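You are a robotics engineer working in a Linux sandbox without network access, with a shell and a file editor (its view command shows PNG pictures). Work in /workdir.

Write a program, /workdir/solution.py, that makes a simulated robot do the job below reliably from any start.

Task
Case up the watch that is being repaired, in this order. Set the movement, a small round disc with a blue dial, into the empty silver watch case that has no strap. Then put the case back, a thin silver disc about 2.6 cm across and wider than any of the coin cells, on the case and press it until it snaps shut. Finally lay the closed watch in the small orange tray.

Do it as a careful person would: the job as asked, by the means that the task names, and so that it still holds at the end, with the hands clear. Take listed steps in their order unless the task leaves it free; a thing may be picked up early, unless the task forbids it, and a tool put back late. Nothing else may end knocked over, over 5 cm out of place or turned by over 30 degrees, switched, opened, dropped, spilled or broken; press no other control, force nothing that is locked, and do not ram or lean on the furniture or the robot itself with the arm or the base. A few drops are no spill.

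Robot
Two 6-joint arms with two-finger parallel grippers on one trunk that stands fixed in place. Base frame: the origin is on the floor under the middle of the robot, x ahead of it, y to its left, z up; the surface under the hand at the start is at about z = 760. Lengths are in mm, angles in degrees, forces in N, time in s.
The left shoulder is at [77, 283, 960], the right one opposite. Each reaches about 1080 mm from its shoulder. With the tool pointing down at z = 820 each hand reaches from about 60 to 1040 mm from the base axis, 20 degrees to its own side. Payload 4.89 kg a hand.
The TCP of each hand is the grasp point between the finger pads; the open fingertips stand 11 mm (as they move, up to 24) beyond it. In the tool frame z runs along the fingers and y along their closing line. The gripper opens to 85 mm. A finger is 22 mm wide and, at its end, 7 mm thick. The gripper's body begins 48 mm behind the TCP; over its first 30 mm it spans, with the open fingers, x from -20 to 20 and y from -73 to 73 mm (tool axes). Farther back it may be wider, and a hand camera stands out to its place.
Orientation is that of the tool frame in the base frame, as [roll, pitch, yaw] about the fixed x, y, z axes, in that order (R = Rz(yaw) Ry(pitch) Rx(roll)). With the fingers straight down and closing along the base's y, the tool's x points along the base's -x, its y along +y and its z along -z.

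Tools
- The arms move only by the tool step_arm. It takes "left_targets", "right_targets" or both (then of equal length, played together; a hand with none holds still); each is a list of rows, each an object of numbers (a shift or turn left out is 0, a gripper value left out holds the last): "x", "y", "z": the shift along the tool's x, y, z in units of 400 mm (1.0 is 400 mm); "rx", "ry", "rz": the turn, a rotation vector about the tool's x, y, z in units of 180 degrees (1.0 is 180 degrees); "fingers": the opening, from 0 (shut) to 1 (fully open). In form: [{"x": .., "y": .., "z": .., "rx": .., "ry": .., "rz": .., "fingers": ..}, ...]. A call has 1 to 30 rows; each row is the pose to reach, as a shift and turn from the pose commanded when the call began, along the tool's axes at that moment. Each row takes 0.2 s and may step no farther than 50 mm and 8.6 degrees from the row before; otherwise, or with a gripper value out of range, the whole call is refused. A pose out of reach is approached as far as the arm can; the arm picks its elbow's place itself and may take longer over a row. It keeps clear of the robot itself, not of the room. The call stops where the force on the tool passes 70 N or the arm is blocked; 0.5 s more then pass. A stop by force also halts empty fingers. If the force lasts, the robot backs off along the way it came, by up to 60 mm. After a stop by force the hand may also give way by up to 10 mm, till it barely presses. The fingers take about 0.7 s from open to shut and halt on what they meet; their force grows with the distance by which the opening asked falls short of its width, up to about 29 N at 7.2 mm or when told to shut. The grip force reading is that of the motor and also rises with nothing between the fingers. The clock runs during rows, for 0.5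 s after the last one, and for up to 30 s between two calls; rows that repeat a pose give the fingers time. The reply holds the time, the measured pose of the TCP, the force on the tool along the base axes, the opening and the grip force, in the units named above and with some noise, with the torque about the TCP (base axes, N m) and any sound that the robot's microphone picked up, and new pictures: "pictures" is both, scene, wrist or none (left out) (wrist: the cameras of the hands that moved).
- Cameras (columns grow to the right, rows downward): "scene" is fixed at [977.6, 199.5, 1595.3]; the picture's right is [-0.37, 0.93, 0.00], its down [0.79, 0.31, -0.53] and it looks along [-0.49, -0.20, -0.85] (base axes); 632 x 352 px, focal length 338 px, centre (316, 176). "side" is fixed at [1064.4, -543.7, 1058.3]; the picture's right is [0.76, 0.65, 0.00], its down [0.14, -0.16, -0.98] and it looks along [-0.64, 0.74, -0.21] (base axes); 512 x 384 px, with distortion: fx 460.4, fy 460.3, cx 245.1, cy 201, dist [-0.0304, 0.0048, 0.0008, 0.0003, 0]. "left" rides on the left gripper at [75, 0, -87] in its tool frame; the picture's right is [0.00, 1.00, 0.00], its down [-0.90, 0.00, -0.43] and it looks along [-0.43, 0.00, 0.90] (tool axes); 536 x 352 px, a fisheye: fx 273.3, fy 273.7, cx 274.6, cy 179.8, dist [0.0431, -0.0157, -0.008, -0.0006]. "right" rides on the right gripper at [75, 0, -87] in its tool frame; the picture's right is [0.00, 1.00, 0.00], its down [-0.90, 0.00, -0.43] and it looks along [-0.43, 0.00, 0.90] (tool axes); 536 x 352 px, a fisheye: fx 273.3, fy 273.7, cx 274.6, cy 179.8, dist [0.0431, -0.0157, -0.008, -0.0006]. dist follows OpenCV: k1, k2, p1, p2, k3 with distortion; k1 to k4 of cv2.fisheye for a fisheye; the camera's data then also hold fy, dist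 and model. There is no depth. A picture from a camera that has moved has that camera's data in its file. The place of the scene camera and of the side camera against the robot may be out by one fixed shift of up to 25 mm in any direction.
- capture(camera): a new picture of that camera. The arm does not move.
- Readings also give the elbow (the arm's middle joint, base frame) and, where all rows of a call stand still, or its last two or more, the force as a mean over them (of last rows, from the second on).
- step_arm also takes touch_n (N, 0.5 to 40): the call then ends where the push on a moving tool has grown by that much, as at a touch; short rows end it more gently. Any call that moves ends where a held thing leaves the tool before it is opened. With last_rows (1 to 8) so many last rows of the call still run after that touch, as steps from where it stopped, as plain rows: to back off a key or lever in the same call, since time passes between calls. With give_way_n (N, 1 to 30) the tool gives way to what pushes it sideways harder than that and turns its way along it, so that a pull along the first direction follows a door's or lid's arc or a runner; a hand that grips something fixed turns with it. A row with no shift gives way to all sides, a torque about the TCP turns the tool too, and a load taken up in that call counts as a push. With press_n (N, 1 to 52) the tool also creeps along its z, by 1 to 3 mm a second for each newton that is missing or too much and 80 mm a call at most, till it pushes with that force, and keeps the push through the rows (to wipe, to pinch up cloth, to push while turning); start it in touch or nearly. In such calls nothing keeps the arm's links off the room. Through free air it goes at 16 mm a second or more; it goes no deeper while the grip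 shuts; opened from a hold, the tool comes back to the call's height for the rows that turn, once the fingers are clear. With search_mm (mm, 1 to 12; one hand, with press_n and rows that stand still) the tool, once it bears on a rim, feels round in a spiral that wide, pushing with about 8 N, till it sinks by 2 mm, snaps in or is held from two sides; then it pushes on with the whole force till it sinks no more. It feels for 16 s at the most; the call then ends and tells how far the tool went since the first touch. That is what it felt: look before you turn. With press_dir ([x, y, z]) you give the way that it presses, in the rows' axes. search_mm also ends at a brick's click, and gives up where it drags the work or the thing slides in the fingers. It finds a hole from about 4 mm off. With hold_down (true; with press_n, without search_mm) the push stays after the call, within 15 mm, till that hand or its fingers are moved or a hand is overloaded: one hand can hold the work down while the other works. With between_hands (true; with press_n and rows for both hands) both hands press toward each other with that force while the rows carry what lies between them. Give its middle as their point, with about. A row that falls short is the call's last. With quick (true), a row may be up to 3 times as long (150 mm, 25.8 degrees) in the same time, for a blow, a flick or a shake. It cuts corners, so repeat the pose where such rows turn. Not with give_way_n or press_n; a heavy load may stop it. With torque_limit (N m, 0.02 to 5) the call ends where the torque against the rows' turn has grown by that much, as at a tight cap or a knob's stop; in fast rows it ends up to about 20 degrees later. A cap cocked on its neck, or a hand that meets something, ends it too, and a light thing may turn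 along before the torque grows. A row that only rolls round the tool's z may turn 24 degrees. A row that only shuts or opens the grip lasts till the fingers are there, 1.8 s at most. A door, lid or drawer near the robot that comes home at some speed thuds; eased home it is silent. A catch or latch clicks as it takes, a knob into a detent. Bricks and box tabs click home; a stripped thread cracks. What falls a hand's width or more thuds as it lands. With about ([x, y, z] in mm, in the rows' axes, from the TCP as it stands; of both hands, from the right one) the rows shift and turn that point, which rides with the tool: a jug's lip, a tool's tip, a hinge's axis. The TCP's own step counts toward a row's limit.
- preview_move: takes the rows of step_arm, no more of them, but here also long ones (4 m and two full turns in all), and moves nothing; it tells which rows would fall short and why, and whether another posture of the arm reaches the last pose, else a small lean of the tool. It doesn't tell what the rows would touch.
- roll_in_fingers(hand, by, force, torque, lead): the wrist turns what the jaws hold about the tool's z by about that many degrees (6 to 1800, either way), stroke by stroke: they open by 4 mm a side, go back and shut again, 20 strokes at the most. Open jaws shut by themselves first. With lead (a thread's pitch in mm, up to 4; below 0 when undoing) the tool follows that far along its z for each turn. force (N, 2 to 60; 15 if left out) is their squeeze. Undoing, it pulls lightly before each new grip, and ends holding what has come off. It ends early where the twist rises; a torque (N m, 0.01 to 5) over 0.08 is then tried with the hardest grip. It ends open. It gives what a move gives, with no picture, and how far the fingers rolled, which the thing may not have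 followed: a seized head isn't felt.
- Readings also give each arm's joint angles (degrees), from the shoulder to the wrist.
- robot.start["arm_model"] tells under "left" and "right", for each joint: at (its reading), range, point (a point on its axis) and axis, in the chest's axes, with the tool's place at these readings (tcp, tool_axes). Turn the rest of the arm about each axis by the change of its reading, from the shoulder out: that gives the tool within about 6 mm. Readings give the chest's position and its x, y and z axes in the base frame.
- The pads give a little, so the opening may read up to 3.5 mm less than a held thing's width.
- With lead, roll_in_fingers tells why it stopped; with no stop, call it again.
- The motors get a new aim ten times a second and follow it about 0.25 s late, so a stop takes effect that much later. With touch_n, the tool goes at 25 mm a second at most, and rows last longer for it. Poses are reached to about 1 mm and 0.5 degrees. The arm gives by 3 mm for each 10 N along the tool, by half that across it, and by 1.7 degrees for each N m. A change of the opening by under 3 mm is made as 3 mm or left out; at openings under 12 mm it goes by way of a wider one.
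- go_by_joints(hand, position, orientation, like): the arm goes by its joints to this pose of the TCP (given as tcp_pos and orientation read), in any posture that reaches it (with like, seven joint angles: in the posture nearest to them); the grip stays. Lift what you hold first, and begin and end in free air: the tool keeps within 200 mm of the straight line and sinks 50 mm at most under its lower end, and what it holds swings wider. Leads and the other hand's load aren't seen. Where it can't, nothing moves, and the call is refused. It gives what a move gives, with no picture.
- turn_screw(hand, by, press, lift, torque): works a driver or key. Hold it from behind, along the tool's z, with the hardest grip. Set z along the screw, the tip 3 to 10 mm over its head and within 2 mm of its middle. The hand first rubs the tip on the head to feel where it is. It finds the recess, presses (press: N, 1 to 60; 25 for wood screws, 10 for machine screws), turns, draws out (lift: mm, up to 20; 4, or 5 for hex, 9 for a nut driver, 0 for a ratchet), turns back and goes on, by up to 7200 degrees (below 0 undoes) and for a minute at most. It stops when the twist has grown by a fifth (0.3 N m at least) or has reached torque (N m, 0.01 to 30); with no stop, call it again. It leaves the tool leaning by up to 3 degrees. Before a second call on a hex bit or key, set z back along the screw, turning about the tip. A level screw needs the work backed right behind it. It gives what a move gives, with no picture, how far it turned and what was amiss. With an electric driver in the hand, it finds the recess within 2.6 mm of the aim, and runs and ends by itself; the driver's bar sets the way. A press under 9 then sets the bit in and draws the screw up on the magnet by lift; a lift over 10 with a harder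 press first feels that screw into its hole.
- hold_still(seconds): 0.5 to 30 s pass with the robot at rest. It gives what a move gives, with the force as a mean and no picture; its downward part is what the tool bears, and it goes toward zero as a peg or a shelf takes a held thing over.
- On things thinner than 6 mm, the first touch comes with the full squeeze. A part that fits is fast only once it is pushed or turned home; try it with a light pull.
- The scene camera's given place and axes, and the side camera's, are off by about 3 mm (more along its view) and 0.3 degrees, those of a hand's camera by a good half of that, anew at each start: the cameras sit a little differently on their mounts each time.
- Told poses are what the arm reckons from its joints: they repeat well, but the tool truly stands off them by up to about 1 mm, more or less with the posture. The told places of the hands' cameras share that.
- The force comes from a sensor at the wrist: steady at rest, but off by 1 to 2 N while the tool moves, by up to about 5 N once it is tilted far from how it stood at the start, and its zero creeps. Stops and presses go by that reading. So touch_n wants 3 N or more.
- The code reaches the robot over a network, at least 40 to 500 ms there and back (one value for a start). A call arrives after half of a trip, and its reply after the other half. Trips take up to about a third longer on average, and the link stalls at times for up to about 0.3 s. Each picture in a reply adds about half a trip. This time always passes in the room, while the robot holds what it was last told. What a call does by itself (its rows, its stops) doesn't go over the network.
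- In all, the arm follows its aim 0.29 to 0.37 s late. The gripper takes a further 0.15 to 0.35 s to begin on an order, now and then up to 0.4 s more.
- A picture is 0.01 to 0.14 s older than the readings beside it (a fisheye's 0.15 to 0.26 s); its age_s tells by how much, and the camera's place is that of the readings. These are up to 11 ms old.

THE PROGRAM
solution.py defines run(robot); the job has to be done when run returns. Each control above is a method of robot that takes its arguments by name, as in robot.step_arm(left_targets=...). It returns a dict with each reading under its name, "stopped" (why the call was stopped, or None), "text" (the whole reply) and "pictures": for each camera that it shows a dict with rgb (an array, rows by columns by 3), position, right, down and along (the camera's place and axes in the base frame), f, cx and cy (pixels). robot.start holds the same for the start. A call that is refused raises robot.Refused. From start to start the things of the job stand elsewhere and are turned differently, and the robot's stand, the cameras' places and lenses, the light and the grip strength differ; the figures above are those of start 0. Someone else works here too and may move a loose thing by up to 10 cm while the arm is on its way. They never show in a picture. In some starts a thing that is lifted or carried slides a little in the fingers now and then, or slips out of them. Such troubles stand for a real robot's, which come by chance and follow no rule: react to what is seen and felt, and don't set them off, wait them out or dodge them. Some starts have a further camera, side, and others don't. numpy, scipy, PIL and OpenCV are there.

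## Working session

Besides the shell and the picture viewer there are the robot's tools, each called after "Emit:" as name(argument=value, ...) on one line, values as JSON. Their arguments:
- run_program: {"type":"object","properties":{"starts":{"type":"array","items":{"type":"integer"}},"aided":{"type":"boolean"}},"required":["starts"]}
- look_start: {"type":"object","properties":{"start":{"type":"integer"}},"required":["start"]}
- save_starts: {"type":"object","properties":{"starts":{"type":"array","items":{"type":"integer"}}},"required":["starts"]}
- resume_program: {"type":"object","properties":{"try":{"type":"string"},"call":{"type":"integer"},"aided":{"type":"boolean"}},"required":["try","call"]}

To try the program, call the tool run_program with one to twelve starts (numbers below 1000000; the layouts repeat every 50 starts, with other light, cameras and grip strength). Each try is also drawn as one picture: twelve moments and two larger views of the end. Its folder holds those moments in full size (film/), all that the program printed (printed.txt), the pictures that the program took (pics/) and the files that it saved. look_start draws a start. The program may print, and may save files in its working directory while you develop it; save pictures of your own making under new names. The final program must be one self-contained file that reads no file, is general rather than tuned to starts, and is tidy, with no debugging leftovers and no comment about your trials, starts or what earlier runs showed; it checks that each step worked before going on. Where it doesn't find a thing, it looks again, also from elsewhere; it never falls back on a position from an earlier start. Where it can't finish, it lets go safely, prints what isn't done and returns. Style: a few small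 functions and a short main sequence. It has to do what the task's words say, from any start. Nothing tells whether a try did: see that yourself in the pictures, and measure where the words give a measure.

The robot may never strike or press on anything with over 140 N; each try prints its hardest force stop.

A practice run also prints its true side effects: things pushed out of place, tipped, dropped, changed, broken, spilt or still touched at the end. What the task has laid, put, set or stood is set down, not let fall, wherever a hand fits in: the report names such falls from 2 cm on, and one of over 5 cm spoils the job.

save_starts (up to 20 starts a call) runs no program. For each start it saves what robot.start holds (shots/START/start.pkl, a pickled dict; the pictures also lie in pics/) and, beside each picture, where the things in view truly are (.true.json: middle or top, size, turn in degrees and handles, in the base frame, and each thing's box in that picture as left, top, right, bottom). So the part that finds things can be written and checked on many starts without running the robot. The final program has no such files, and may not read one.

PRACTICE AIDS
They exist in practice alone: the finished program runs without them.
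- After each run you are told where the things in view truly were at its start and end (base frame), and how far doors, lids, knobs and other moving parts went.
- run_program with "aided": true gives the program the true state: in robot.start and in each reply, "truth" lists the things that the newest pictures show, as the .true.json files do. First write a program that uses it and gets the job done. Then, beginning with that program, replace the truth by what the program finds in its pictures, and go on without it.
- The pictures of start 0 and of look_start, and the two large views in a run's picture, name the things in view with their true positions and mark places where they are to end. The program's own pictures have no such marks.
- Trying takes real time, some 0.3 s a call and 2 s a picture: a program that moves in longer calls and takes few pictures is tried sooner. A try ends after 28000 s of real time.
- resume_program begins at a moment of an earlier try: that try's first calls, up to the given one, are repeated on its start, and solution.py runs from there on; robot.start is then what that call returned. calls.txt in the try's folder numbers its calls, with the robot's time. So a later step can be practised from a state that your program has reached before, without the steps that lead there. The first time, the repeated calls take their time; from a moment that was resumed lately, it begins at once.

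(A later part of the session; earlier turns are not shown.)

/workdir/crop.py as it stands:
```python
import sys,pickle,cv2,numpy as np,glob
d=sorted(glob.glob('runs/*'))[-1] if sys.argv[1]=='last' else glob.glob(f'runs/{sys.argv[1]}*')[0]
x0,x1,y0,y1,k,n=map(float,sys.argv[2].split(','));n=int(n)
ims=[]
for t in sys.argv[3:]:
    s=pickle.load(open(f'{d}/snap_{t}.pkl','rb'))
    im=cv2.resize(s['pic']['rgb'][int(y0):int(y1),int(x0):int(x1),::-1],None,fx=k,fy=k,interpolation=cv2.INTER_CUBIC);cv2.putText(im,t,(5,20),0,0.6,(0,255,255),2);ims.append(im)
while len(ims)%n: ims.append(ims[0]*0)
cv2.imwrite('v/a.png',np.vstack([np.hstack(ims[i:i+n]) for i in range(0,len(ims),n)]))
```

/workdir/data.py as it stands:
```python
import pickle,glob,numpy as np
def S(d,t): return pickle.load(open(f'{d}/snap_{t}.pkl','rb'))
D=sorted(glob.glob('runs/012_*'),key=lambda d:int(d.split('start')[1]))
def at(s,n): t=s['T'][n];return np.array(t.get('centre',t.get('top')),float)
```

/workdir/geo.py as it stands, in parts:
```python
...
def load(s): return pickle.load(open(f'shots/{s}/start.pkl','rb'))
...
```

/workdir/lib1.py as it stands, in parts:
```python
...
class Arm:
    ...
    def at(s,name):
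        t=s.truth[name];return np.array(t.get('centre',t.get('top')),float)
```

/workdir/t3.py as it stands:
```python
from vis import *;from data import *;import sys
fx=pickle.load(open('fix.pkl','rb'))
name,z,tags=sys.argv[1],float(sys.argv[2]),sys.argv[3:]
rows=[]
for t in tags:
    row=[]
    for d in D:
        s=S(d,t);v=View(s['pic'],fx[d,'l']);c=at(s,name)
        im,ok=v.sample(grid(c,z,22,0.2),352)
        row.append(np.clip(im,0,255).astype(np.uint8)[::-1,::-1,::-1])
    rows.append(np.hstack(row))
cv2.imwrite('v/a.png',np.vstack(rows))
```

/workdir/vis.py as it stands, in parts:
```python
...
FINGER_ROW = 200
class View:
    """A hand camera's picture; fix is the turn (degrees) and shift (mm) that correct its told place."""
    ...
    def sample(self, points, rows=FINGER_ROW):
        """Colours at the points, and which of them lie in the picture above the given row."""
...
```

View /workdir/v/a.png

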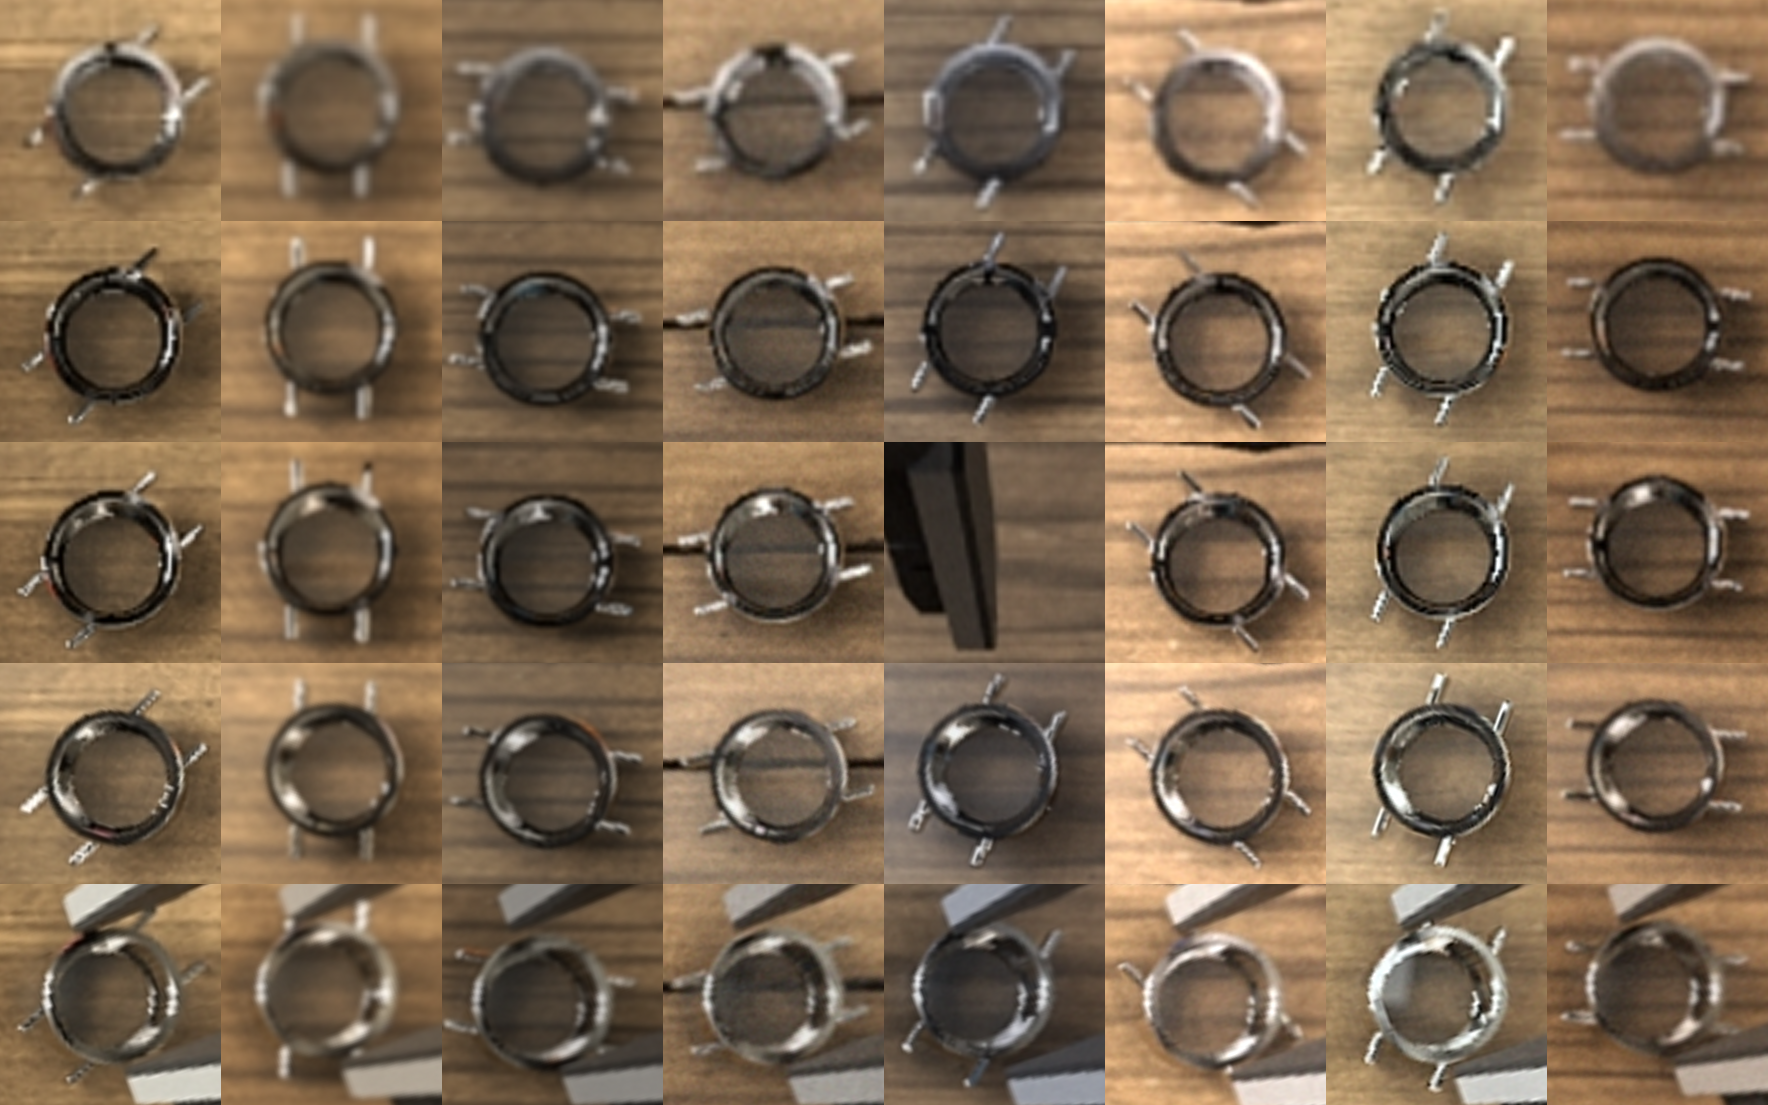

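```bash
cd /workdir && cat >> vis.py <<'E'


def ring_points(centre, z, radii, count=90):
    """Points on level circles; rows go round and columns outward."""
    turn = np.linspace(0, 2 * np.pi, count, endpoint=False)[:, None]
    x, y = centre[0] + radii * np.cos(turn), centre[1] + radii * np.sin(turn)
    return np.stack([x, y, np.full_like(x, z)], -1)


def fit_circle(view, guess, z, radius, reach=2.5, rows=FINGER_ROW, slack=0.5, dbg=None):
    """Centre and radius of the round outline near the guess, and the share of it that was seen."""
    step = 0.1
    radii = radius + np.arange(-reach - 1.5, reach + 1.5, step)
    centre = np.array(guess[:2], float)
    for span in (reach, 0.6):
        points = ring_points(centre, z, radii)
        outward = (points[:, 0, :2] - centre) / radii[0]
        colours, seen = view.sample(points, rows)
        slope = ndimage.gaussian_filter(np.log(colours + 20), (0.7, 2.5, 0), order=(0, 1, 0), mode=('wrap', 'nearest', 'nearest'))
        edge = np.linalg.norm(slope, axis=-1) * seen / step
        strength = np.sqrt(edge)
        shifts = np.arange(-span, span + 0.01, 0.15)
        trials = np.stack(np.meshgrid(shifts, shifts, np.arange(-slack, slack + 0.01, 0.25)), -1).reshape(-1, 3)
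        basis = np.c_[outward, np.ones(len(outward))]
        index = np.clip(np.rint((radius + trials @ basis.T - radii[0]) / step).astype(int), 0, len(radii) - 1)
        best = trials[strength[np.arange(len(outward)), index].mean(1).argmax()]
        near = np.exp(-0.5 * ((radii - radius - (basis @ best)[:, None]) / 0.6) ** 2)
        peak = (edge * near).argmax(1)
        peak = np.array([np.argmax(e[max(p - 2, 0):p + 3]) + max(p - 2, 0) for e, p in zip(edge, peak)])
        weight = np.minimum(edge[np.arange(len(peak)), peak] / 0.5, 1)
        fit = optimize.least_squares(lambda q: weight * (basis @ q + radius - radii[peak]), best, loss='cauchy', f_scale=0.15)
        centre = centre + fit.x[:2]
    share = np.mean((np.abs(basis @ fit.x + radius - radii[peak]) < 0.35) & (weight > 0.3))
    return centre, radius + fit.x[2], share
E
cat > t4.py <<'E'
from vis import *;from data import *;import sys,time
fx=pickle.load(open('fix.pkl','rb'))
name,z,R,tags=sys.argv[1],float(sys.argv[2]),float(sys.argv[3]),sys.argv[4:]
for use in (0,1):
  for d in D:
    out=[]
    for t in tags:
        s=S(d,t);v=View(s['pic'],fx[d,'l']*use);c=at(s,name)
        p,r,sh=fit_circle(v,c,z,R,rows=230)
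        out.append('%5.2f %5.2f r%5.2f %.2f'%(*(p-c[:2]),r,sh))
    print(d[14:].ljust(3),' | '.join(out))
  print()
E
python t4.py 'watch case' 765.5 13.5 case0 case2 case3 case4 case5 case6; python t4.py 'case back' 771 12.8 back0 back2 back3 back4 back5 back6;python t4.py 'watch movement' 763 10.4 mov0 mov1 mov2 mov3
```

```text
0   -1.34 -0.36 r12.57 0.69 |  0.19  0.04 r12.99 0.79 | -0.19  0.32 r12.93 0.91 | -0.99  0.61 r13.02 0.91 |  0.32 -1.39 r13.02 0.77 |  0.53 -1.19 r13.06 0.79
8   -0.34  0.28 r12.85 0.69 | -0.13  0.73 r12.82 0.63 |  0.13  0.35 r13.18 0.89 |  0.31 -0.39 r13.01 0.86 |  1.76  1.68 r13.08 0.63 |  0.87  1.21 r13.06 0.66
13  -2.20  1.30 r13.90 0.61 | -2.73  1.46 r12.87 0.79 | -2.30  0.83 r13.20 0.91 | -1.63  0.70 r13.11 0.88 | -1.95  1.56 r13.34 0.80 | -1.94  1.87 r13.20 0.77
17  -2.71 -2.18 r12.93 0.73 | -2.08 -0.99 r13.54 0.92 | -1.22 -0.82 r13.24 0.77 |  0.30 -2.55 r13.16 0.68 | -0.53  0.76 r12.97 0.71 | -1.32  1.74 r12.73 0.77
20  -0.13 -2.82 r12.86 0.71 |  1.46 -1.85 r13.50 0.90 |  0.15  2.99 r13.83 0.16 |  3.49  1.25 r13.76 0.83 | -0.70  0.18 r13.25 0.79 | -2.75 -0.31 r12.78 0.61
26  -1.37 -3.85 r13.42 0.66 | -1.36 -3.47 r13.15 0.96 | -1.10 -3.15 r12.85 0.88 |  1.86 -1.10 r12.90 0.91 | -3.53  0.97 r12.75 0.67 | -3.58  0.78 r12.90 0.61
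28   1.09 -1.81 r13.23 0.69 |  0.89 -1.31 r13.00 0.88 |  0.50 -1.49 r12.96 0.96 |  0.85 -0.69 r13.03 1.00 |  0.30 -1.59 r12.97 0.77 | -0.16 -0.21 r13.68 0.80
35  -1.79 -0.83 r12.76 0.74 | -0.31 -0.18 r13.50 0.90 |  0.51 -0.05 r13.14 0.87 |  1.36 -0.66 r13.22 0.80 |  1.02  2.03 r13.20 0.69 |  1.57  1.93 r13.50 0.60

0   -1.69 -1.18 r12.65 0.61 | -0.64 -0.64 r13.26 0.80 | -0.77 -0.27 r13.26 0.90 | -0.62 -0.13 r13.35 0.90 | -0.43 -1.08 r13.33 0.77 |  0.19 -1.81 r13.43 0.79
8   -0.09  0.12 r12.68 0.76 |  0.25  0.27 r12.93 0.70 |  0.29  0.58 r12.73 0.72 |  0.81  0.39 r13.29 0.86 |  1.80 -0.08 r12.87 0.76 |  0.99  1.95 r12.72 0.73
13  -2.43  1.66 r12.73 0.90 | -1.86  1.70 r13.02 0.74 | -1.86  1.38 r12.89 0.79 | -1.42  1.76 r13.25 0.84 | -0.66  1.07 r12.76 0.68 | -0.45  0.56 r12.92 0.62
17   0.08 -1.73 r12.88 0.72 | -0.30 -0.41 r13.39 0.84 |  0.18 -0.27 r13.14 0.73 | -0.34 -0.94 r13.65 0.88 |  0.50 -0.32 r12.88 0.72 | -0.36  0.89 r12.67 0.77
20  -1.39 -0.07 r12.91 0.68 |  0.58  0.91 r13.50 0.93 | -2.06 -1.25 r13.73 0.18 |  0.86  2.26 r13.36 0.91 |  1.72  1.78 r13.34 0.74 | -0.21  1.07 r12.85 0.61
26  -2.33 -0.20 r12.76 0.72 | -1.56 -0.91 r13.50 0.92 | -0.86 -0.64 r13.28 0.82 | -0.43 -0.03 r13.34 0.89 | -2.08 -0.93 r13.60 0.76 | -0.95  0.89 r12.86 0.58
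28   1.07 -1.40 r13.35 0.69 |  0.93 -1.14 r13.21 0.91 |  0.81 -1.37 r13.18 0.96 |  0.84 -0.35 r13.24 0.99 |  0.52 -1.82 r13.19 0.77 |  0.24 -1.13 r13.92 0.80
35  -0.62 -0.41 r12.74 0.71 |  1.54  0.01 r13.50 0.88 |  2.50  0.18 r13.15 0.90 |  1.80  1.32 r13.22 0.79 |  1.94  0.23 r13.22 0.64 |  2.55  0.39 r13.28 0.61

0   -0.72  0.36 r12.53 0.78 | -0.11  0.17 r12.80 0.83 | -0.17  0.11 r12.80 0.89 | -2.14 -0.39 r12.94 0.94 |  0.07 -0.54 r12.91 0.83 | -0.26  0.39 r12.67 0.67
8    0.11 -0.75 r12.89 0.50 |  0.08  0.01 r12.82 0.64 | -0.35  0.01 r12.82 0.78 |  0.50 -1.27 r13.09 0.84 |  0.43  1.05 r13.06 0.88 |  0.12  2.09 r12.59 0.60
13  -2.13 -1.43 r12.01 0.63 | -2.50  0.03 r12.45 0.80 | -2.94  0.48 r12.90 0.80 | -1.44 -0.28 r13.17 0.87 | -1.95  2.10 r13.08 0.87 | -2.16  2.62 r12.79 0.73
17  -2.75 -1.17 r13.40 0.63 | -2.86 -1.78 r12.56 0.73 | -1.90 -1.35 r13.17 0.81 | -0.43 -2.39 r13.35 0.84 | -1.20  0.68 r13.39 0.93 |  1.54 -0.86 r12.74 0.42
20   1.72 -0.97 r13.01 0.64 |  0.78 -1.85 r12.41 0.82 |  0.85 -1.50 r12.96 0.90 |  3.28  1.13 r13.23 0.90 | -1.84 -0.65 r13.20 0.90 |  0.82 -0.71 r13.32 0.41
26   2.02 -3.26 r12.24 0.43 | -1.20 -3.06 r12.83 0.79 | -1.81 -2.73 r12.71 0.93 |  1.65 -1.76 r12.95 0.90 | -3.65 -0.60 r12.88 0.89 | -1.72 -0.03 r12.14 0.41
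28   0.42 -2.51 r13.17 0.63 |  0.38 -1.32 r13.03 0.84 | -0.31 -1.16 r12.80 0.90 |  0.44 -1.56 r12.97 0.94 | -0.06 -0.70 r12.94 0.93 | -1.07  0.44 r12.41 0.66
35  -1.15 -0.98 r12.36 0.64 | -0.90 -0.49 r12.58 0.73 | -0.62 -0.54 r13.01 0.82 |  1.38 -1.29 r13.30 0.84 |  0.12  1.84 r13.21 0.80 | -0.62  2.62 r12.49 0.52

0   -1.20 -0.50 r12.71 0.79 | -0.95 -0.50 r13.13 0.87 | -0.69 -0.50 r13.10 0.90 | -1.80 -1.15 r13.25 0.88 | -0.68 -0.23 r13.27 0.83 | -1.52  0.95 r12.08 0.63
8    0.90 -1.20 r13.06 0.51 |  0.65 -1.48 r12.14 0.63 | -0.11 -1.19 r12.11 0.71 |  1.00 -0.51 r13.42 0.82 |  0.54  0.14 r13.39 0.86 |  0.72  0.28 r13.04 0.62
13  -0.89 -0.85 r12.08 0.66 | -1.64  0.26 r12.60 0.77 | -1.95  0.62 r13.08 0.78 | -1.24  0.74 r13.35 0.88 | -1.50  1.22 r13.25 0.86 | -2.27  1.47 r12.68 0.57
17  -0.03 -0.72 r13.38 0.61 | -1.21 -1.14 r12.45 0.63 | -0.55 -0.75 r13.05 0.77 | -0.54 -0.96 r13.21 0.84 | -0.18 -0.38 r13.25 0.92 |  2.38 -1.41 r12.57 0.44
20   0.79  0.25 r11.91 0.82 | -0.07  0.89 r12.49 0.78 |  0.18  1.27 r13.06 0.91 |  0.42  1.45 r13.33 0.91 |  0.58  0.93 r13.32 0.86 |  1.89  0.73 r12.03 0.40
26  -0.38 -1.66 r13.26 0.72 | -1.95 -0.91 r12.68 0.79 | -1.58 -0.26 r13.16 0.93 | -0.59 -0.66 r13.42 0.87 | -1.26  0.01 r13.38 0.84 | -0.41  1.64 r12.07 0.68
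28   0.36 -2.06 r13.32 0.62 |  0.46 -1.15 r13.22 0.87 |  0.01 -1.05 r13.03 0.90 |  0.46 -1.21 r13.20 0.94 |  0.15 -0.96 r13.19 0.94 | -0.77  0.46 r12.28 0.68
35   0.43 -0.62 r12.60 0.62 |  0.96 -0.42 r12.51 0.76 |  1.44 -0.30 r13.01 0.82 |  1.85  0.71 r13.31 0.87 |  0.98 -0.07 r13.17 0.78 |  0.52  0.86 r12.50 0.54

0   -0.23 -0.49 r10.40 0.93 | -0.53 -0.51 r10.40 0.92 | -0.96 -0.38 r10.40 0.97 | -0.03 -0.73 r10.40 0.93
8    0.49 -0.07 r10.60 0.49 |  0.07 -0.08 r10.40 1.00 | -0.54  0.17 r10.40 1.00 | -0.12  0.87 r10.40 0.97
13  -2.40 -0.53 r10.51 0.87 | -2.58 -0.02 r10.40 0.97 | -2.37  0.00 r10.38 0.96 | -2.64  1.07 r10.51 0.92
17  -2.69 -1.37 r10.60 0.71 | -1.80 -1.17 r10.40 0.89 | -1.89 -1.34 r10.66 0.92 | -1.98 -0.17 r10.69 0.89
20   3.21 -2.65 r10.36 0.91 |  2.17 -2.21 r10.50 0.88 |  2.12 -1.78 r10.41 0.91 | -0.36 -1.64 r10.63 0.84
26  -0.70 -3.67 r10.25 0.84 | -1.52 -3.12 r10.36 0.93 | -2.07 -3.01 r10.36 0.92 | -3.23 -2.23 r10.44 0.90
28   0.83 -2.38 r10.38 0.86 |  0.50 -2.18 r10.40 0.93 | -0.26 -2.17 r10.45 0.87 | -0.03 -1.63 r10.54 0.88
35   0.38 -1.64 r10.57 0.84 | -0.09 -0.72 r10.58 0.94 |  0.23 -0.86 r10.59 0.97 | -0.10  0.01 r10.67 0.91

0   -0.25 -1.40 r10.60 0.90 | -0.53 -1.26 r10.61 0.91 | -0.82 -0.99 r10.60 0.98 | -0.20 -1.39 r10.64 0.94
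8    1.53 -0.53 r10.65 0.48 |  1.30 -0.46 r10.52 0.86 |  0.87 -0.18 r10.55 0.98 |  1.01 -0.13 r10.71 0.96
13  -0.95  0.19 r10.58 0.88 | -1.19  0.39 r10.57 0.96 | -0.96  0.30 r10.52 0.92 | -1.29  0.57 r10.62 0.89
17   0.24 -0.94 r10.61 0.79 |  0.22 -0.69 r10.44 0.83 | -0.28 -0.78 r10.62 0.92 | -0.34 -0.48 r10.67 0.90
20   1.96  0.19 r10.40 0.92 |  1.33  0.68 r10.54 0.91 |  1.48  1.18 r10.40 0.88 |  0.51  1.21 r10.68 0.87
26  -0.06 -0.42 r10.40 0.87 | -0.71 -0.15 r10.62 0.94 | -0.95 -0.20 r10.69 0.87 | -0.85 -0.31 r10.72 0.89
28   1.09 -1.92 r10.43 0.86 |  0.90 -2.00 r10.59 0.91 |  0.68 -1.84 r10.39 0.89 |  0.91 -2.01 r10.46 0.99
35   1.40 -0.90 r10.47 0.82 |  1.43 -0.13 r10.56 0.93 |  2.02 -0.31 r10.56 0.94 |  1.72 -0.41 r10.65 0.92
```

```bash
cd /workdir && python - <<'E'
import pickle,numpy as np
np.set_printoptions(suppress=True,linewidth=200)
fx=pickle.load(open('fix.pkl','rb'))
for k,v in fx.items(): print(k,np.round(v,2))
A=np.array(list(fx.values()));print(A.mean(0).round(2),A.std(0).round(2))
E
python t3.py 'case back' 771 back0 back2 back3 back4 back6
```

```text
('runs/012_start0', 'l') [-0.25 -0.07 -0.14 -0.42 -0.65 -3.69]
('runs/012_start0', 'r') [-0.26 -0.18  0.44 -0.06 -0.8   0.34]
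('runs/012_start8', 'l') [-0.11 -0.12 -0.02  0.05  0.97 -2.77]
('runs/012_start8', 'r') [-0.17  0.23  0.2  -0.26  0.07  1.94]
('runs/012_start13', 'l') [-0.18  0.22  0.08 -0.39  0.74 -1.32]
('runs/012_start13', 'r') [-0.32  0.3   0.2   1.01  0.36  0.44]
('runs/012_start17', 'l') [-0.56 -0.07 -0.05  0.77 -0.24  1.8 ]
('runs/012_start17', 'r') [-0.18  0.19 -0.14  1.05  0.04 -0.63]
('runs/012_start20', 'l') [ 0.2   0.07 -0.19  2.72 -0.02 -1.36]
('runs/012_start20', 'r') [0.66 0.69 0.54 1.1  1.52 4.32]
('runs/012_start26', 'l') [-0.22  0.36 -0.24  1.82  0.33 -4.5 ]
('runs/012_start26', 'r') [-0.02  0.54 -0.02  0.92 -0.85  1.55]
('runs/012_start28', 'l') [ 0.03  0.1   0.13 -0.17  0.67 -2.16]
('runs/012_start28', 'r') [-0.1   0.25 -0.03 -0.12  0.03  2.68]
('runs/012_start35', 'l') [ 0.37  0.24 -0.34 -0.17  2.71  0.78]
('runs/012_start35', 'r') [-0.38  0.29 -0.32  0.03 -1.81  1.43]
[-0.09  0.19  0.01  0.49  0.19 -0.07] [0.29 0.23 0.24 0.87 1.01 2.35]
```

View /workdir/v/a.png

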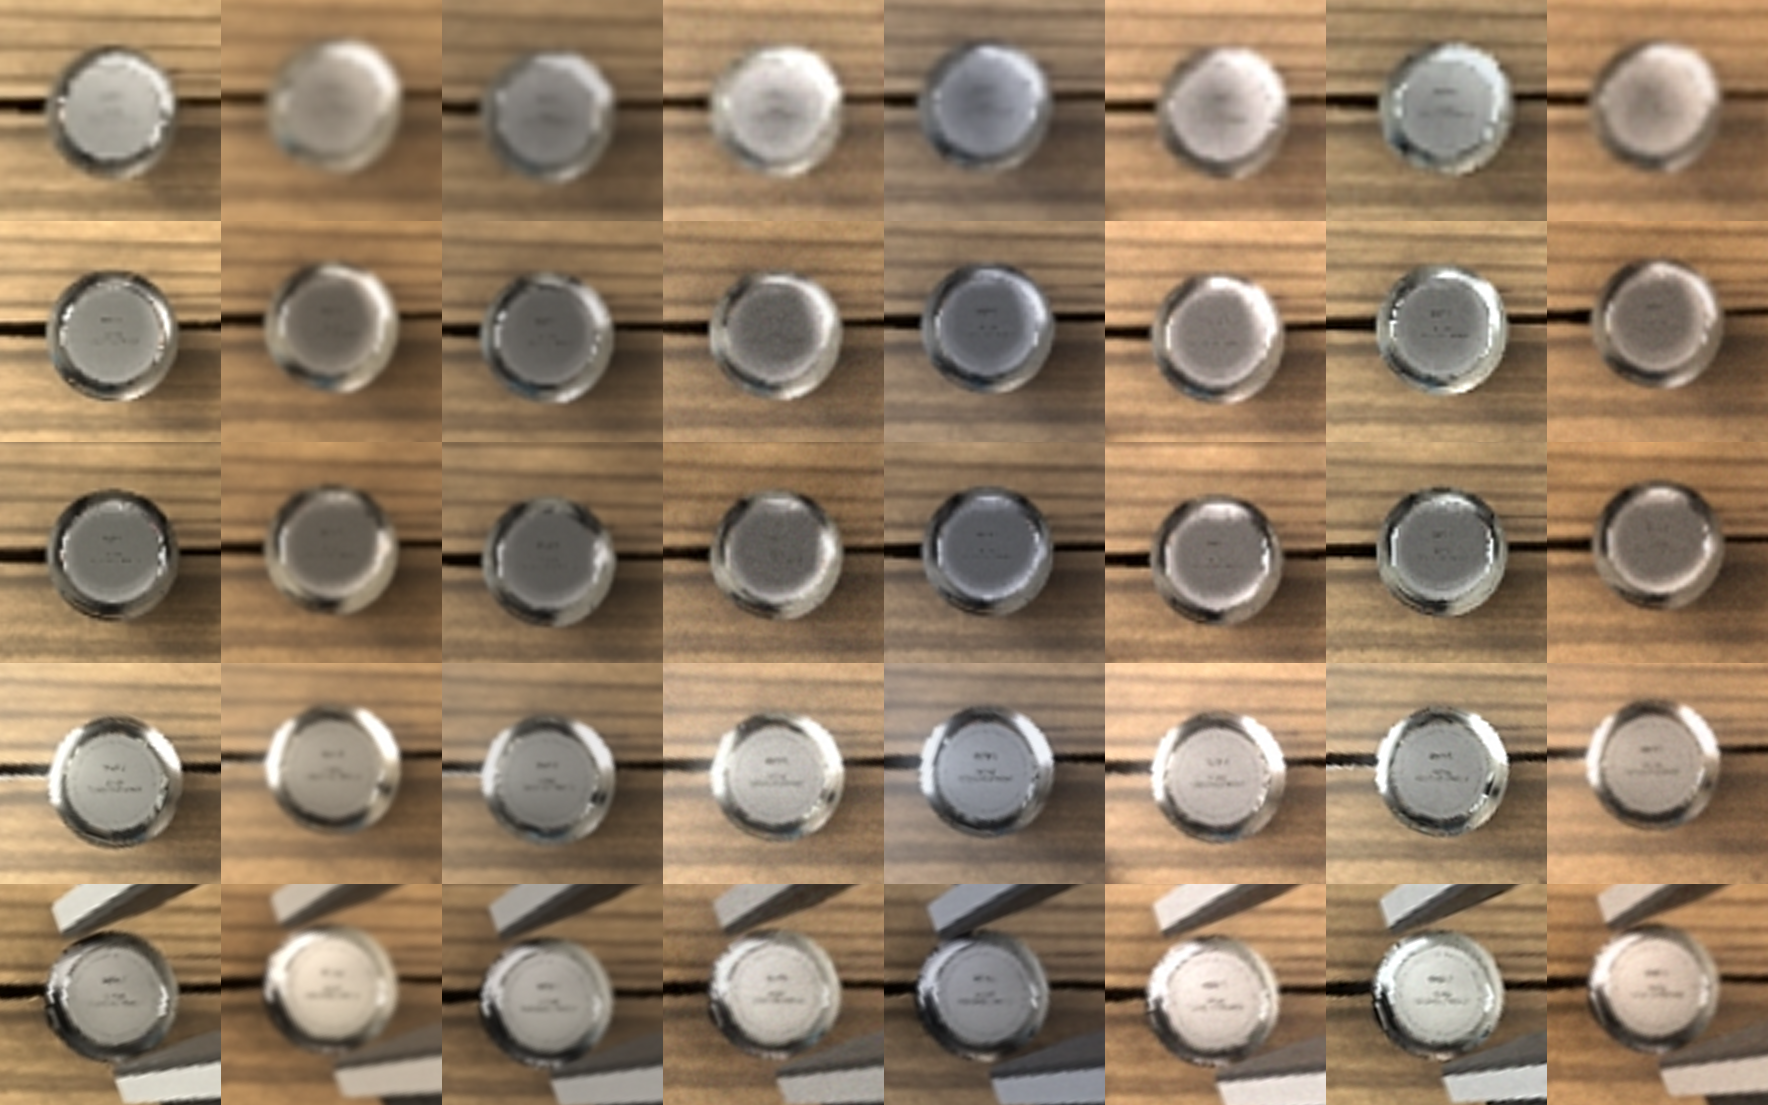

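```bash
cd /workdir && python - <<'E'
s=open('vis.py').read()
i=s.index('def fit_circle')
s=s[:i]+'''def warmth(colours):
    """How far each colour lies from grey toward the orange of wood."""
    return colours @ np.array([0.75, 0.25, -1.0], np.float32)


def fit_circle(view, guess, z, radius, reach=2.5, rows=FINGER_ROW, slack=0.5, dbg=None):
    """Centre and radius of the outline between a grey or blue disc and the wood, and the share of it seen."""
    step = 0.1
    radii = radius + np.arange(-reach - 2, reach + 2, step)
    centre = np.array(guess[:2], float)
    for span in (reach, 0.6):
        points = ring_points(centre, z, radii)
        basis = np.c_[(points[:, 0, :2] - centre) / radii[0], np.ones(len(points))]
        colours, seen = view.sample(points, rows)
        warm = warmth(colours)
        edge = ndimage.gaussian_filter(warm, (1, 3), order=(0, 1), mode=('wrap', 'nearest')) / step * seen
        edge /= np.median(warm[:, -10:])
        shifts = np.arange(-span, span + 0.01, 0.15)
        trials = np.stack(np.meshgrid(shifts, shifts, np.arange(-slack, slack + 0.01, 0.25)), -1).reshape(-1, 3)
        index = np.clip(np.rint((radius + trials @ basis.T - radii[0]) / step).astype(int), 0, len(radii) - 1)
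        best = trials[np.minimum(edge, 0.5)[np.arange(len(basis)), index].mean(1).argmax()]
        near = np.maximum(edge, 0) ** 2 * (np.abs(radii - radius - (basis @ best)[:, None]) < 1.2)
        found = near @ radii / (near.sum(1) + 1e-9) - radius
        weight = np.minimum(np.sqrt(near.max(1)) / 0.4, 1)
        fit = optimize.least_squares(lambda q: weight * (basis @ q - found), best, loss='cauchy', f_scale=0.15)
        centre = centre + fit.x[:2]
    share = np.mean((np.abs(basis @ fit.x - found) < 0.35) & (weight > 0.3))
    if dbg is not None: dbg.append((warm,found,weight,basis@fit.x))
    return centre, radius + fit.x[2], share
'''
open('vis.py','w').write(s)
E
sed -i 's/for use in (0,1)/for use in (1,)/' t4.py
python t4.py 'watch case' 765.5 13.3 case0 case2 case3 case4 case5 case6; python t4.py 'case back' 770.5 12.8 back0 back2 back3 back4 back5 back6;python t4.py 'watch movement' 763 10.4 mov0 mov1 mov2 mov3
sed 's/row.append(np.clip(im,0,255).astype(np.uint8)\[::-1,::-1,::-1\])/w=warmth(im);row.append(np.clip(w\/np.median(w)*160+40,0,255).astype(np.uint8)[::-1,::-1])/' t3.py > t3w.py
python t3w.py 'watch case' 766 case2 case3 case4; cp v/a.png v/b.png; python t3w.py 'case back' 771 back2 back4; python -c "
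import cv2,numpy as np;cv2.imwrite('v/a.png',np.vstack([cv2.imread('v/b.png'),cv2.imread('v/a.png')]))"
```

```text
0   -0.08 -1.28 r13.61 0.90 | -0.82 -0.59 r13.54 0.82 | -1.01 -0.20 r13.63 0.88 | -0.79 -0.35 r13.68 0.90 | -0.52 -0.73 r13.64 0.96 |  0.03 -1.11 r13.64 0.81
8    0.82  0.23 r13.89 0.82 |  0.79  0.07 r13.62 0.92 |  0.86  0.46 r13.63 0.96 |  0.68  0.13 r13.61 0.92 |  1.19  0.13 r13.63 0.80 |  1.25  0.32 r13.76 0.60
13  -1.23  1.76 r13.85 0.94 | -1.39  1.53 r13.53 0.84 | -1.43  1.12 r13.52 0.89 | -1.71  1.73 r13.53 0.81 | -1.31  1.14 r13.62 0.83 | -1.34  1.33 r13.80 0.72
17  -0.16 -0.30 r13.82 0.93 | -0.28 -0.33 r13.30 0.83 | -0.08 -0.25 r13.30 0.83 | -0.38 -0.50 r13.54 0.90 | -0.19 -0.47 r13.52 0.91 | -0.02 -0.49 r13.61 0.73
20   0.17  0.02 r13.93 0.91 |  0.62  1.00 r13.55 0.82 | -2.62  0.48 r14.11 0.07 |  0.86  1.85 r13.59 0.79 |  0.96  1.31 r13.64 0.94 |  1.38  1.81 r13.68 0.69
26  -1.38 -0.54 r13.70 0.89 | -1.47 -0.77 r13.65 0.92 | -1.17 -0.54 r13.68 1.00 | -0.53 -0.30 r13.65 0.92 | -1.70 -0.28 r13.70 0.91 | -0.97 -0.21 r13.85 0.76
28   0.65 -0.85 r13.58 0.96 |  0.74 -0.96 r13.49 0.87 |  0.56 -1.33 r13.44 0.97 |  0.89 -0.63 r13.51 0.93 |  0.49 -1.38 r13.57 0.94 |  0.35 -1.07 r13.67 0.90
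35   1.10 -0.03 r13.87 0.82 |  1.54  0.21 r13.59 0.87 |  2.14  0.34 r13.54 0.94 |  1.51  1.22 r13.30 0.90 |  1.13 -0.41 r13.53 0.90 |  1.57 -0.29 r13.63 0.71

0   -0.37 -0.34 r13.05 0.81 | -0.81 -0.44 r13.22 0.77 | -0.58 -0.47 r13.25 0.76 | -1.69 -0.94 r13.28 0.81 | -0.61 -0.45 r13.29 0.94 | -0.52 -0.16 r13.03 0.61
8    0.98 -0.77 r13.42 0.62 |  1.11 -0.17 r13.21 0.66 |  0.65 -0.07 r13.24 0.64 |  1.01 -0.36 r13.27 0.78 |  0.79 -0.17 r13.39 0.68 |  1.23  0.44 r13.06 0.61
13  -0.99  0.67 r13.30 0.82 | -1.16  1.01 r13.23 0.77 | -1.74  0.81 r13.22 0.73 | -1.19  0.87 r13.30 0.77 | -1.39  1.08 r13.36 0.91 | -1.51  1.28 r13.07 0.78
17   0.14 -0.31 r13.08 0.83 | -0.46 -0.44 r13.23 0.81 | -0.42 -0.61 r13.22 0.77 | -0.46 -0.72 r13.22 0.88 | -0.10 -0.43 r13.32 0.88 |  0.14 -0.13 r12.96 0.69
20   1.11  2.18 r13.06 0.98 |  0.88  1.41 r13.22 0.90 |  0.21  1.36 r13.22 0.94 |  0.43  1.49 r13.35 0.99 |  0.62  0.76 r13.36 0.92 | -0.11  2.39 r13.01 0.54
26  -0.31 -1.16 r12.91 0.83 | -1.23 -0.38 r13.20 0.76 | -1.49 -0.28 r13.24 0.74 | -0.61 -0.55 r13.39 0.80 | -1.21 -0.22 r13.36 0.88 | -1.27  0.56 r13.12 0.79
28   0.54 -1.71 r13.06 0.97 |  0.50 -1.02 r13.10 0.90 |  0.21 -1.05 r13.14 0.93 |  0.57 -1.06 r13.25 0.86 |  0.12 -1.07 r13.28 0.91 |  0.03 -0.47 r12.96 0.67
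35   0.96  0.11 r13.24 0.74 |  1.77 -0.14 r13.17 0.71 |  1.59 -0.17 r13.10 0.72 |  1.86  0.78 r13.23 0.79 |  1.18 -0.20 r13.30 0.80 |  1.20  0.68 r12.80 0.74

0   -0.12 -1.28 r10.64 1.00 | -0.55 -1.32 r10.55 1.00 | -0.78 -0.96 r10.57 1.00 | -0.18 -1.53 r10.71 1.00
8    1.59 -0.39 r10.66 1.00 |  1.37 -0.21 r10.68 1.00 |  1.01  0.02 r10.67 1.00 |  1.12 -0.06 r10.71 1.00
13  -0.87  0.49 r10.64 1.00 | -1.01  0.50 r10.66 1.00 | -0.92  0.31 r10.65 1.00 | -1.06  0.45 r10.67 1.00
17   0.32 -0.97 r10.66 1.00 |  0.09 -0.64 r10.65 1.00 | -0.26 -0.92 r10.56 1.00 | -0.42 -0.66 r10.69 1.00
20   1.96 -0.43 r10.64 1.00 |  1.35  0.24 r10.67 1.00 |  1.25  0.89 r10.68 1.00 |  0.48  0.95 r10.70 1.00
26  -0.04 -0.54 r10.66 1.00 | -0.62 -0.07 r10.67 1.00 | -0.85 -0.22 r10.60 1.00 | -0.89 -0.36 r10.74 1.00
28   1.17 -2.00 r10.62 1.00 |  0.83 -2.10 r10.54 1.00 |  0.28 -2.15 r10.53 1.00 |  0.55 -2.06 r10.67 1.00
35   1.39 -0.95 r10.66 1.00 |  1.54 -0.13 r10.64 1.00 |  2.14 -0.21 r10.65 1.00 |  1.82 -0.45 r10.68 1.00
```

View /workdir/v/a.png

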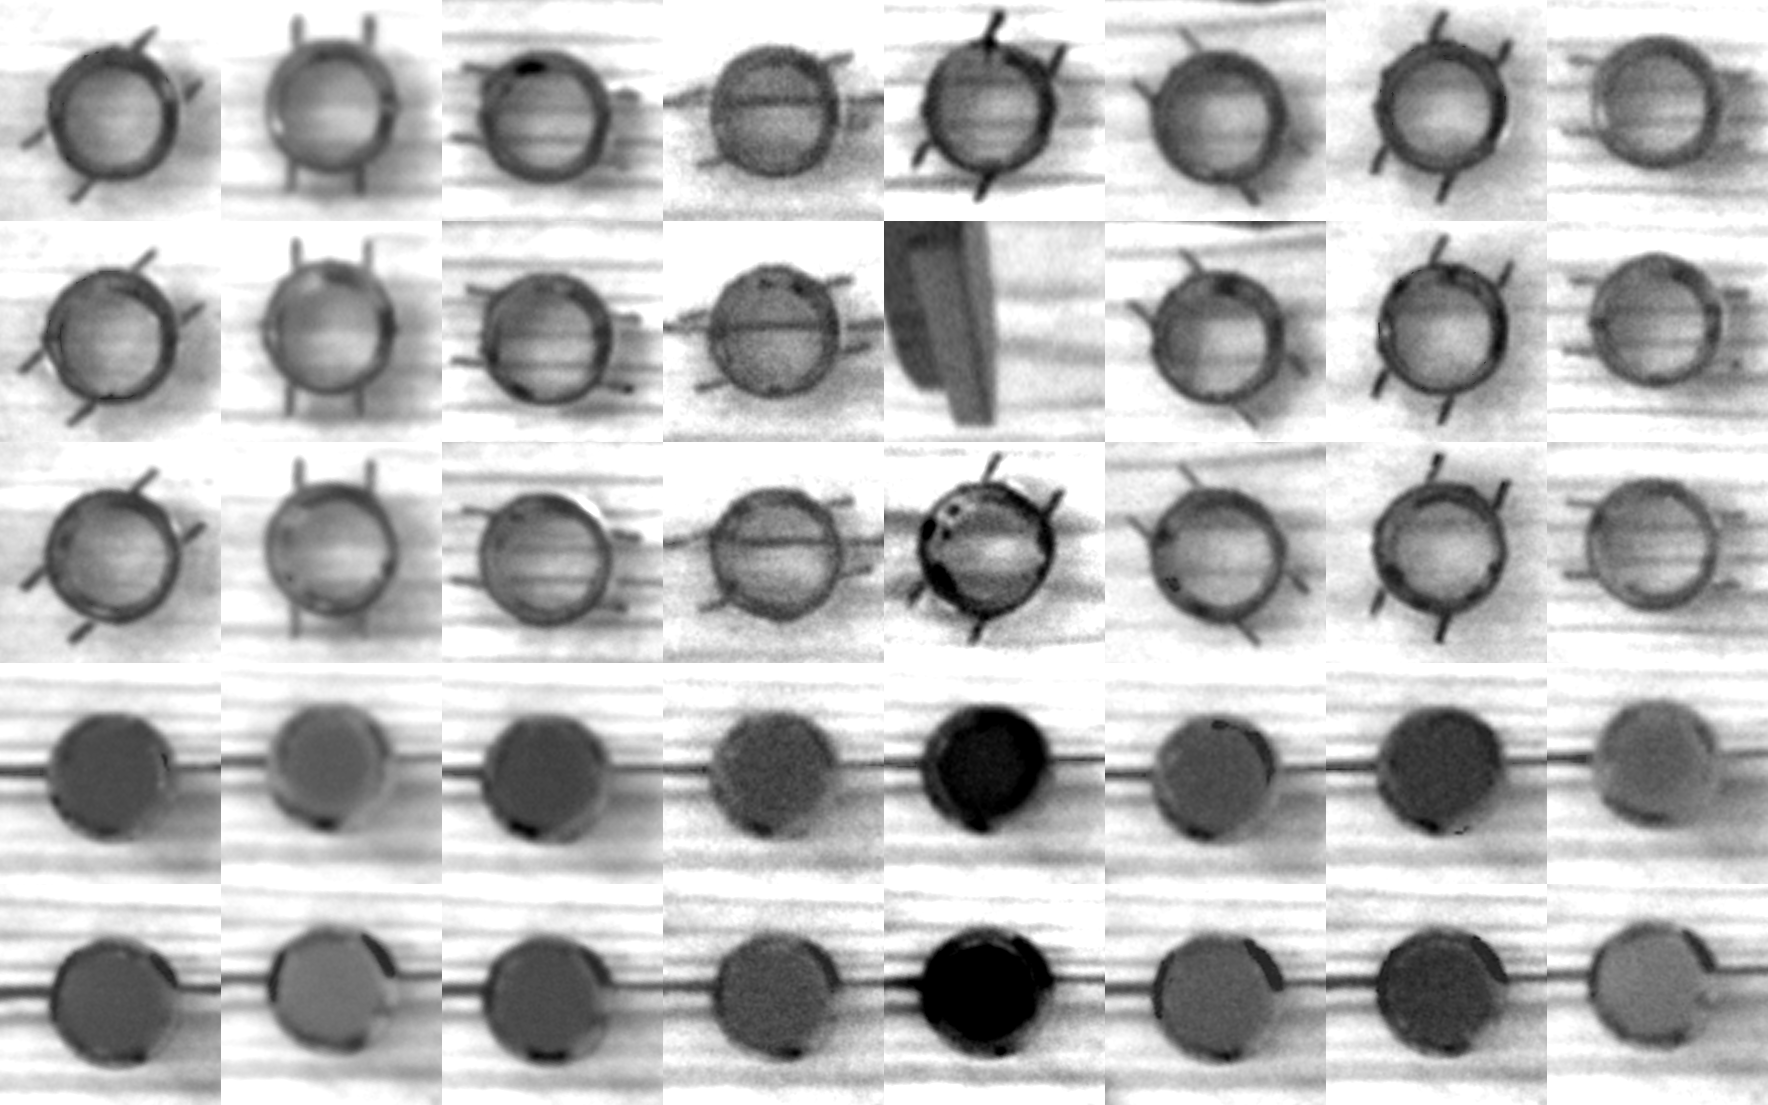

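```bash
cd /workdir && python t4.py 'watch case' 765.5 13.5 case1 case2; python t4.py 'case back' 770.5 13.2 back1 back2; python - <<'E'
from data import *
for d in D:
    print(d,[ (S(d,t)['pic']['age_s'],S(d,t)['pos'].tolist()) for t in ('back1','back2')])
E
head -30 runs/012_start35/calls.txt | cut -c1-150; grep -n "capture" runs/012_start20/calls.txt | head -5
```

```text
0   -0.73 -0.39 r13.62 0.81 | -0.79 -0.55 r13.50 0.84
8    1.00  0.15 r13.50 0.87 |  0.78  0.07 r13.50 0.92
13  -1.30  1.45 r13.49 0.86 | -1.39  1.49 r13.52 0.84
17  -0.25 -0.31 r13.41 0.93 | -0.30 -0.32 r13.41 0.86
20   0.95  0.55 r13.50 0.81 |  0.62  1.00 r13.55 0.82
26  -1.19 -0.77 r13.50 0.78 | -1.47 -0.80 r13.69 0.88
28   0.66 -0.88 r13.49 0.82 |  0.72 -0.99 r13.50 0.86
35   1.52  0.15 r13.50 0.78 |  1.55  0.19 r13.50 0.88

0   -0.89 -0.43 r13.16 0.76 | -0.82 -0.41 r13.20 0.77
8    1.08  0.04 r13.17 0.66 |  1.08 -0.04 r13.16 0.67
13  -1.13  0.96 r13.20 0.77 | -1.15  0.97 r13.20 0.78
17  -0.63 -0.44 r13.12 0.73 | -0.48 -0.41 r13.20 0.83
20   1.15  1.22 r13.16 0.91 |  0.88  1.36 r13.26 0.88
26  -1.24 -0.36 r13.29 0.79 | -1.23 -0.35 r13.15 0.73
28   0.41 -0.97 r13.11 0.91 |  0.46 -1.04 r13.15 0.90
35   1.74  0.01 r13.14 0.71 |  1.77 -0.07 r13.13 0.71

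runs/012_start0 [(0.181, [460.0, 219.9, 829.7]), (0.167, [459.8, 219.9, 829.9])]
runs/012_start8 [(0.227, [410.1, 270.2, 830.3]), (0.21, [410.2, 270.3, 830.2])]
runs/012_start13 [(0.222, [410.5, 119.4, 829.7]), (0.234, [410.4, 119.5, 829.7])]
runs/012_start17 [(0.233, [460.3, 170.4, 830.0]), (0.215, [460.0, 170.4, 830.0])]
runs/012_start20 [(0.224, [409.9, 220.1, 830.3]), (0.23, [410.2, 220.2, 830.0])]
runs/012_start26 [(0.179, [410.4, 169.2, 830.4]), (0.18, [410.2, 169.5, 830.7])]
runs/012_start28 [(0.186, [459.7, 169.7, 830.2]), (0.2, [459.5, 169.9, 830.0])]
runs/012_start35 [(0.204, [460.1, 269.7, 830.6]), (0.186, [459.9, 269.8, 830.3])]
1 1.2 s step_arm
2 2.6 s step_arm
3 5.9 s step_arm
4 8.2 s step_arm
5 8.5 s capture
6 10.8 s step_arm
7 11.0 s capture
8 13.7 s step_arm
9 13.9 s capture
10 16.2 s step_arm
11 16.5 s capture
12 18.9 s step_arm
13 19.2 s capture
14 21.6 s step_arm
15 21.9 s capture
16 24.8 s step_arm
17 25.1 s capture
18 26.5 s step_arm
19 26.8 s capture
20 28.2 s step_arm
21 28.5 s capture
22 29.9 s step_arm
23 30.2 s capture
24 31.7 s step_arm
25 32.0 s capture
26 34.0 s step_arm
27 36.2 s step_arm
28 37.3 s step_arm
29 37.5 s capture
30 40.0 s step_arm
5:5 7.0 s capture
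7:7 9.1 s capture
9:9 11.4 s capture
11:11 13.4 s capture
13:13 15.7 s capture
```

```bash
cd /workdir && python crop.py 009 205,345,100,260,3,4 m1 m2 c1 c2 c3 c4 c5 c6 b2 b3 b4 b5 b6 b7 b8
```

```text
(no output)
```

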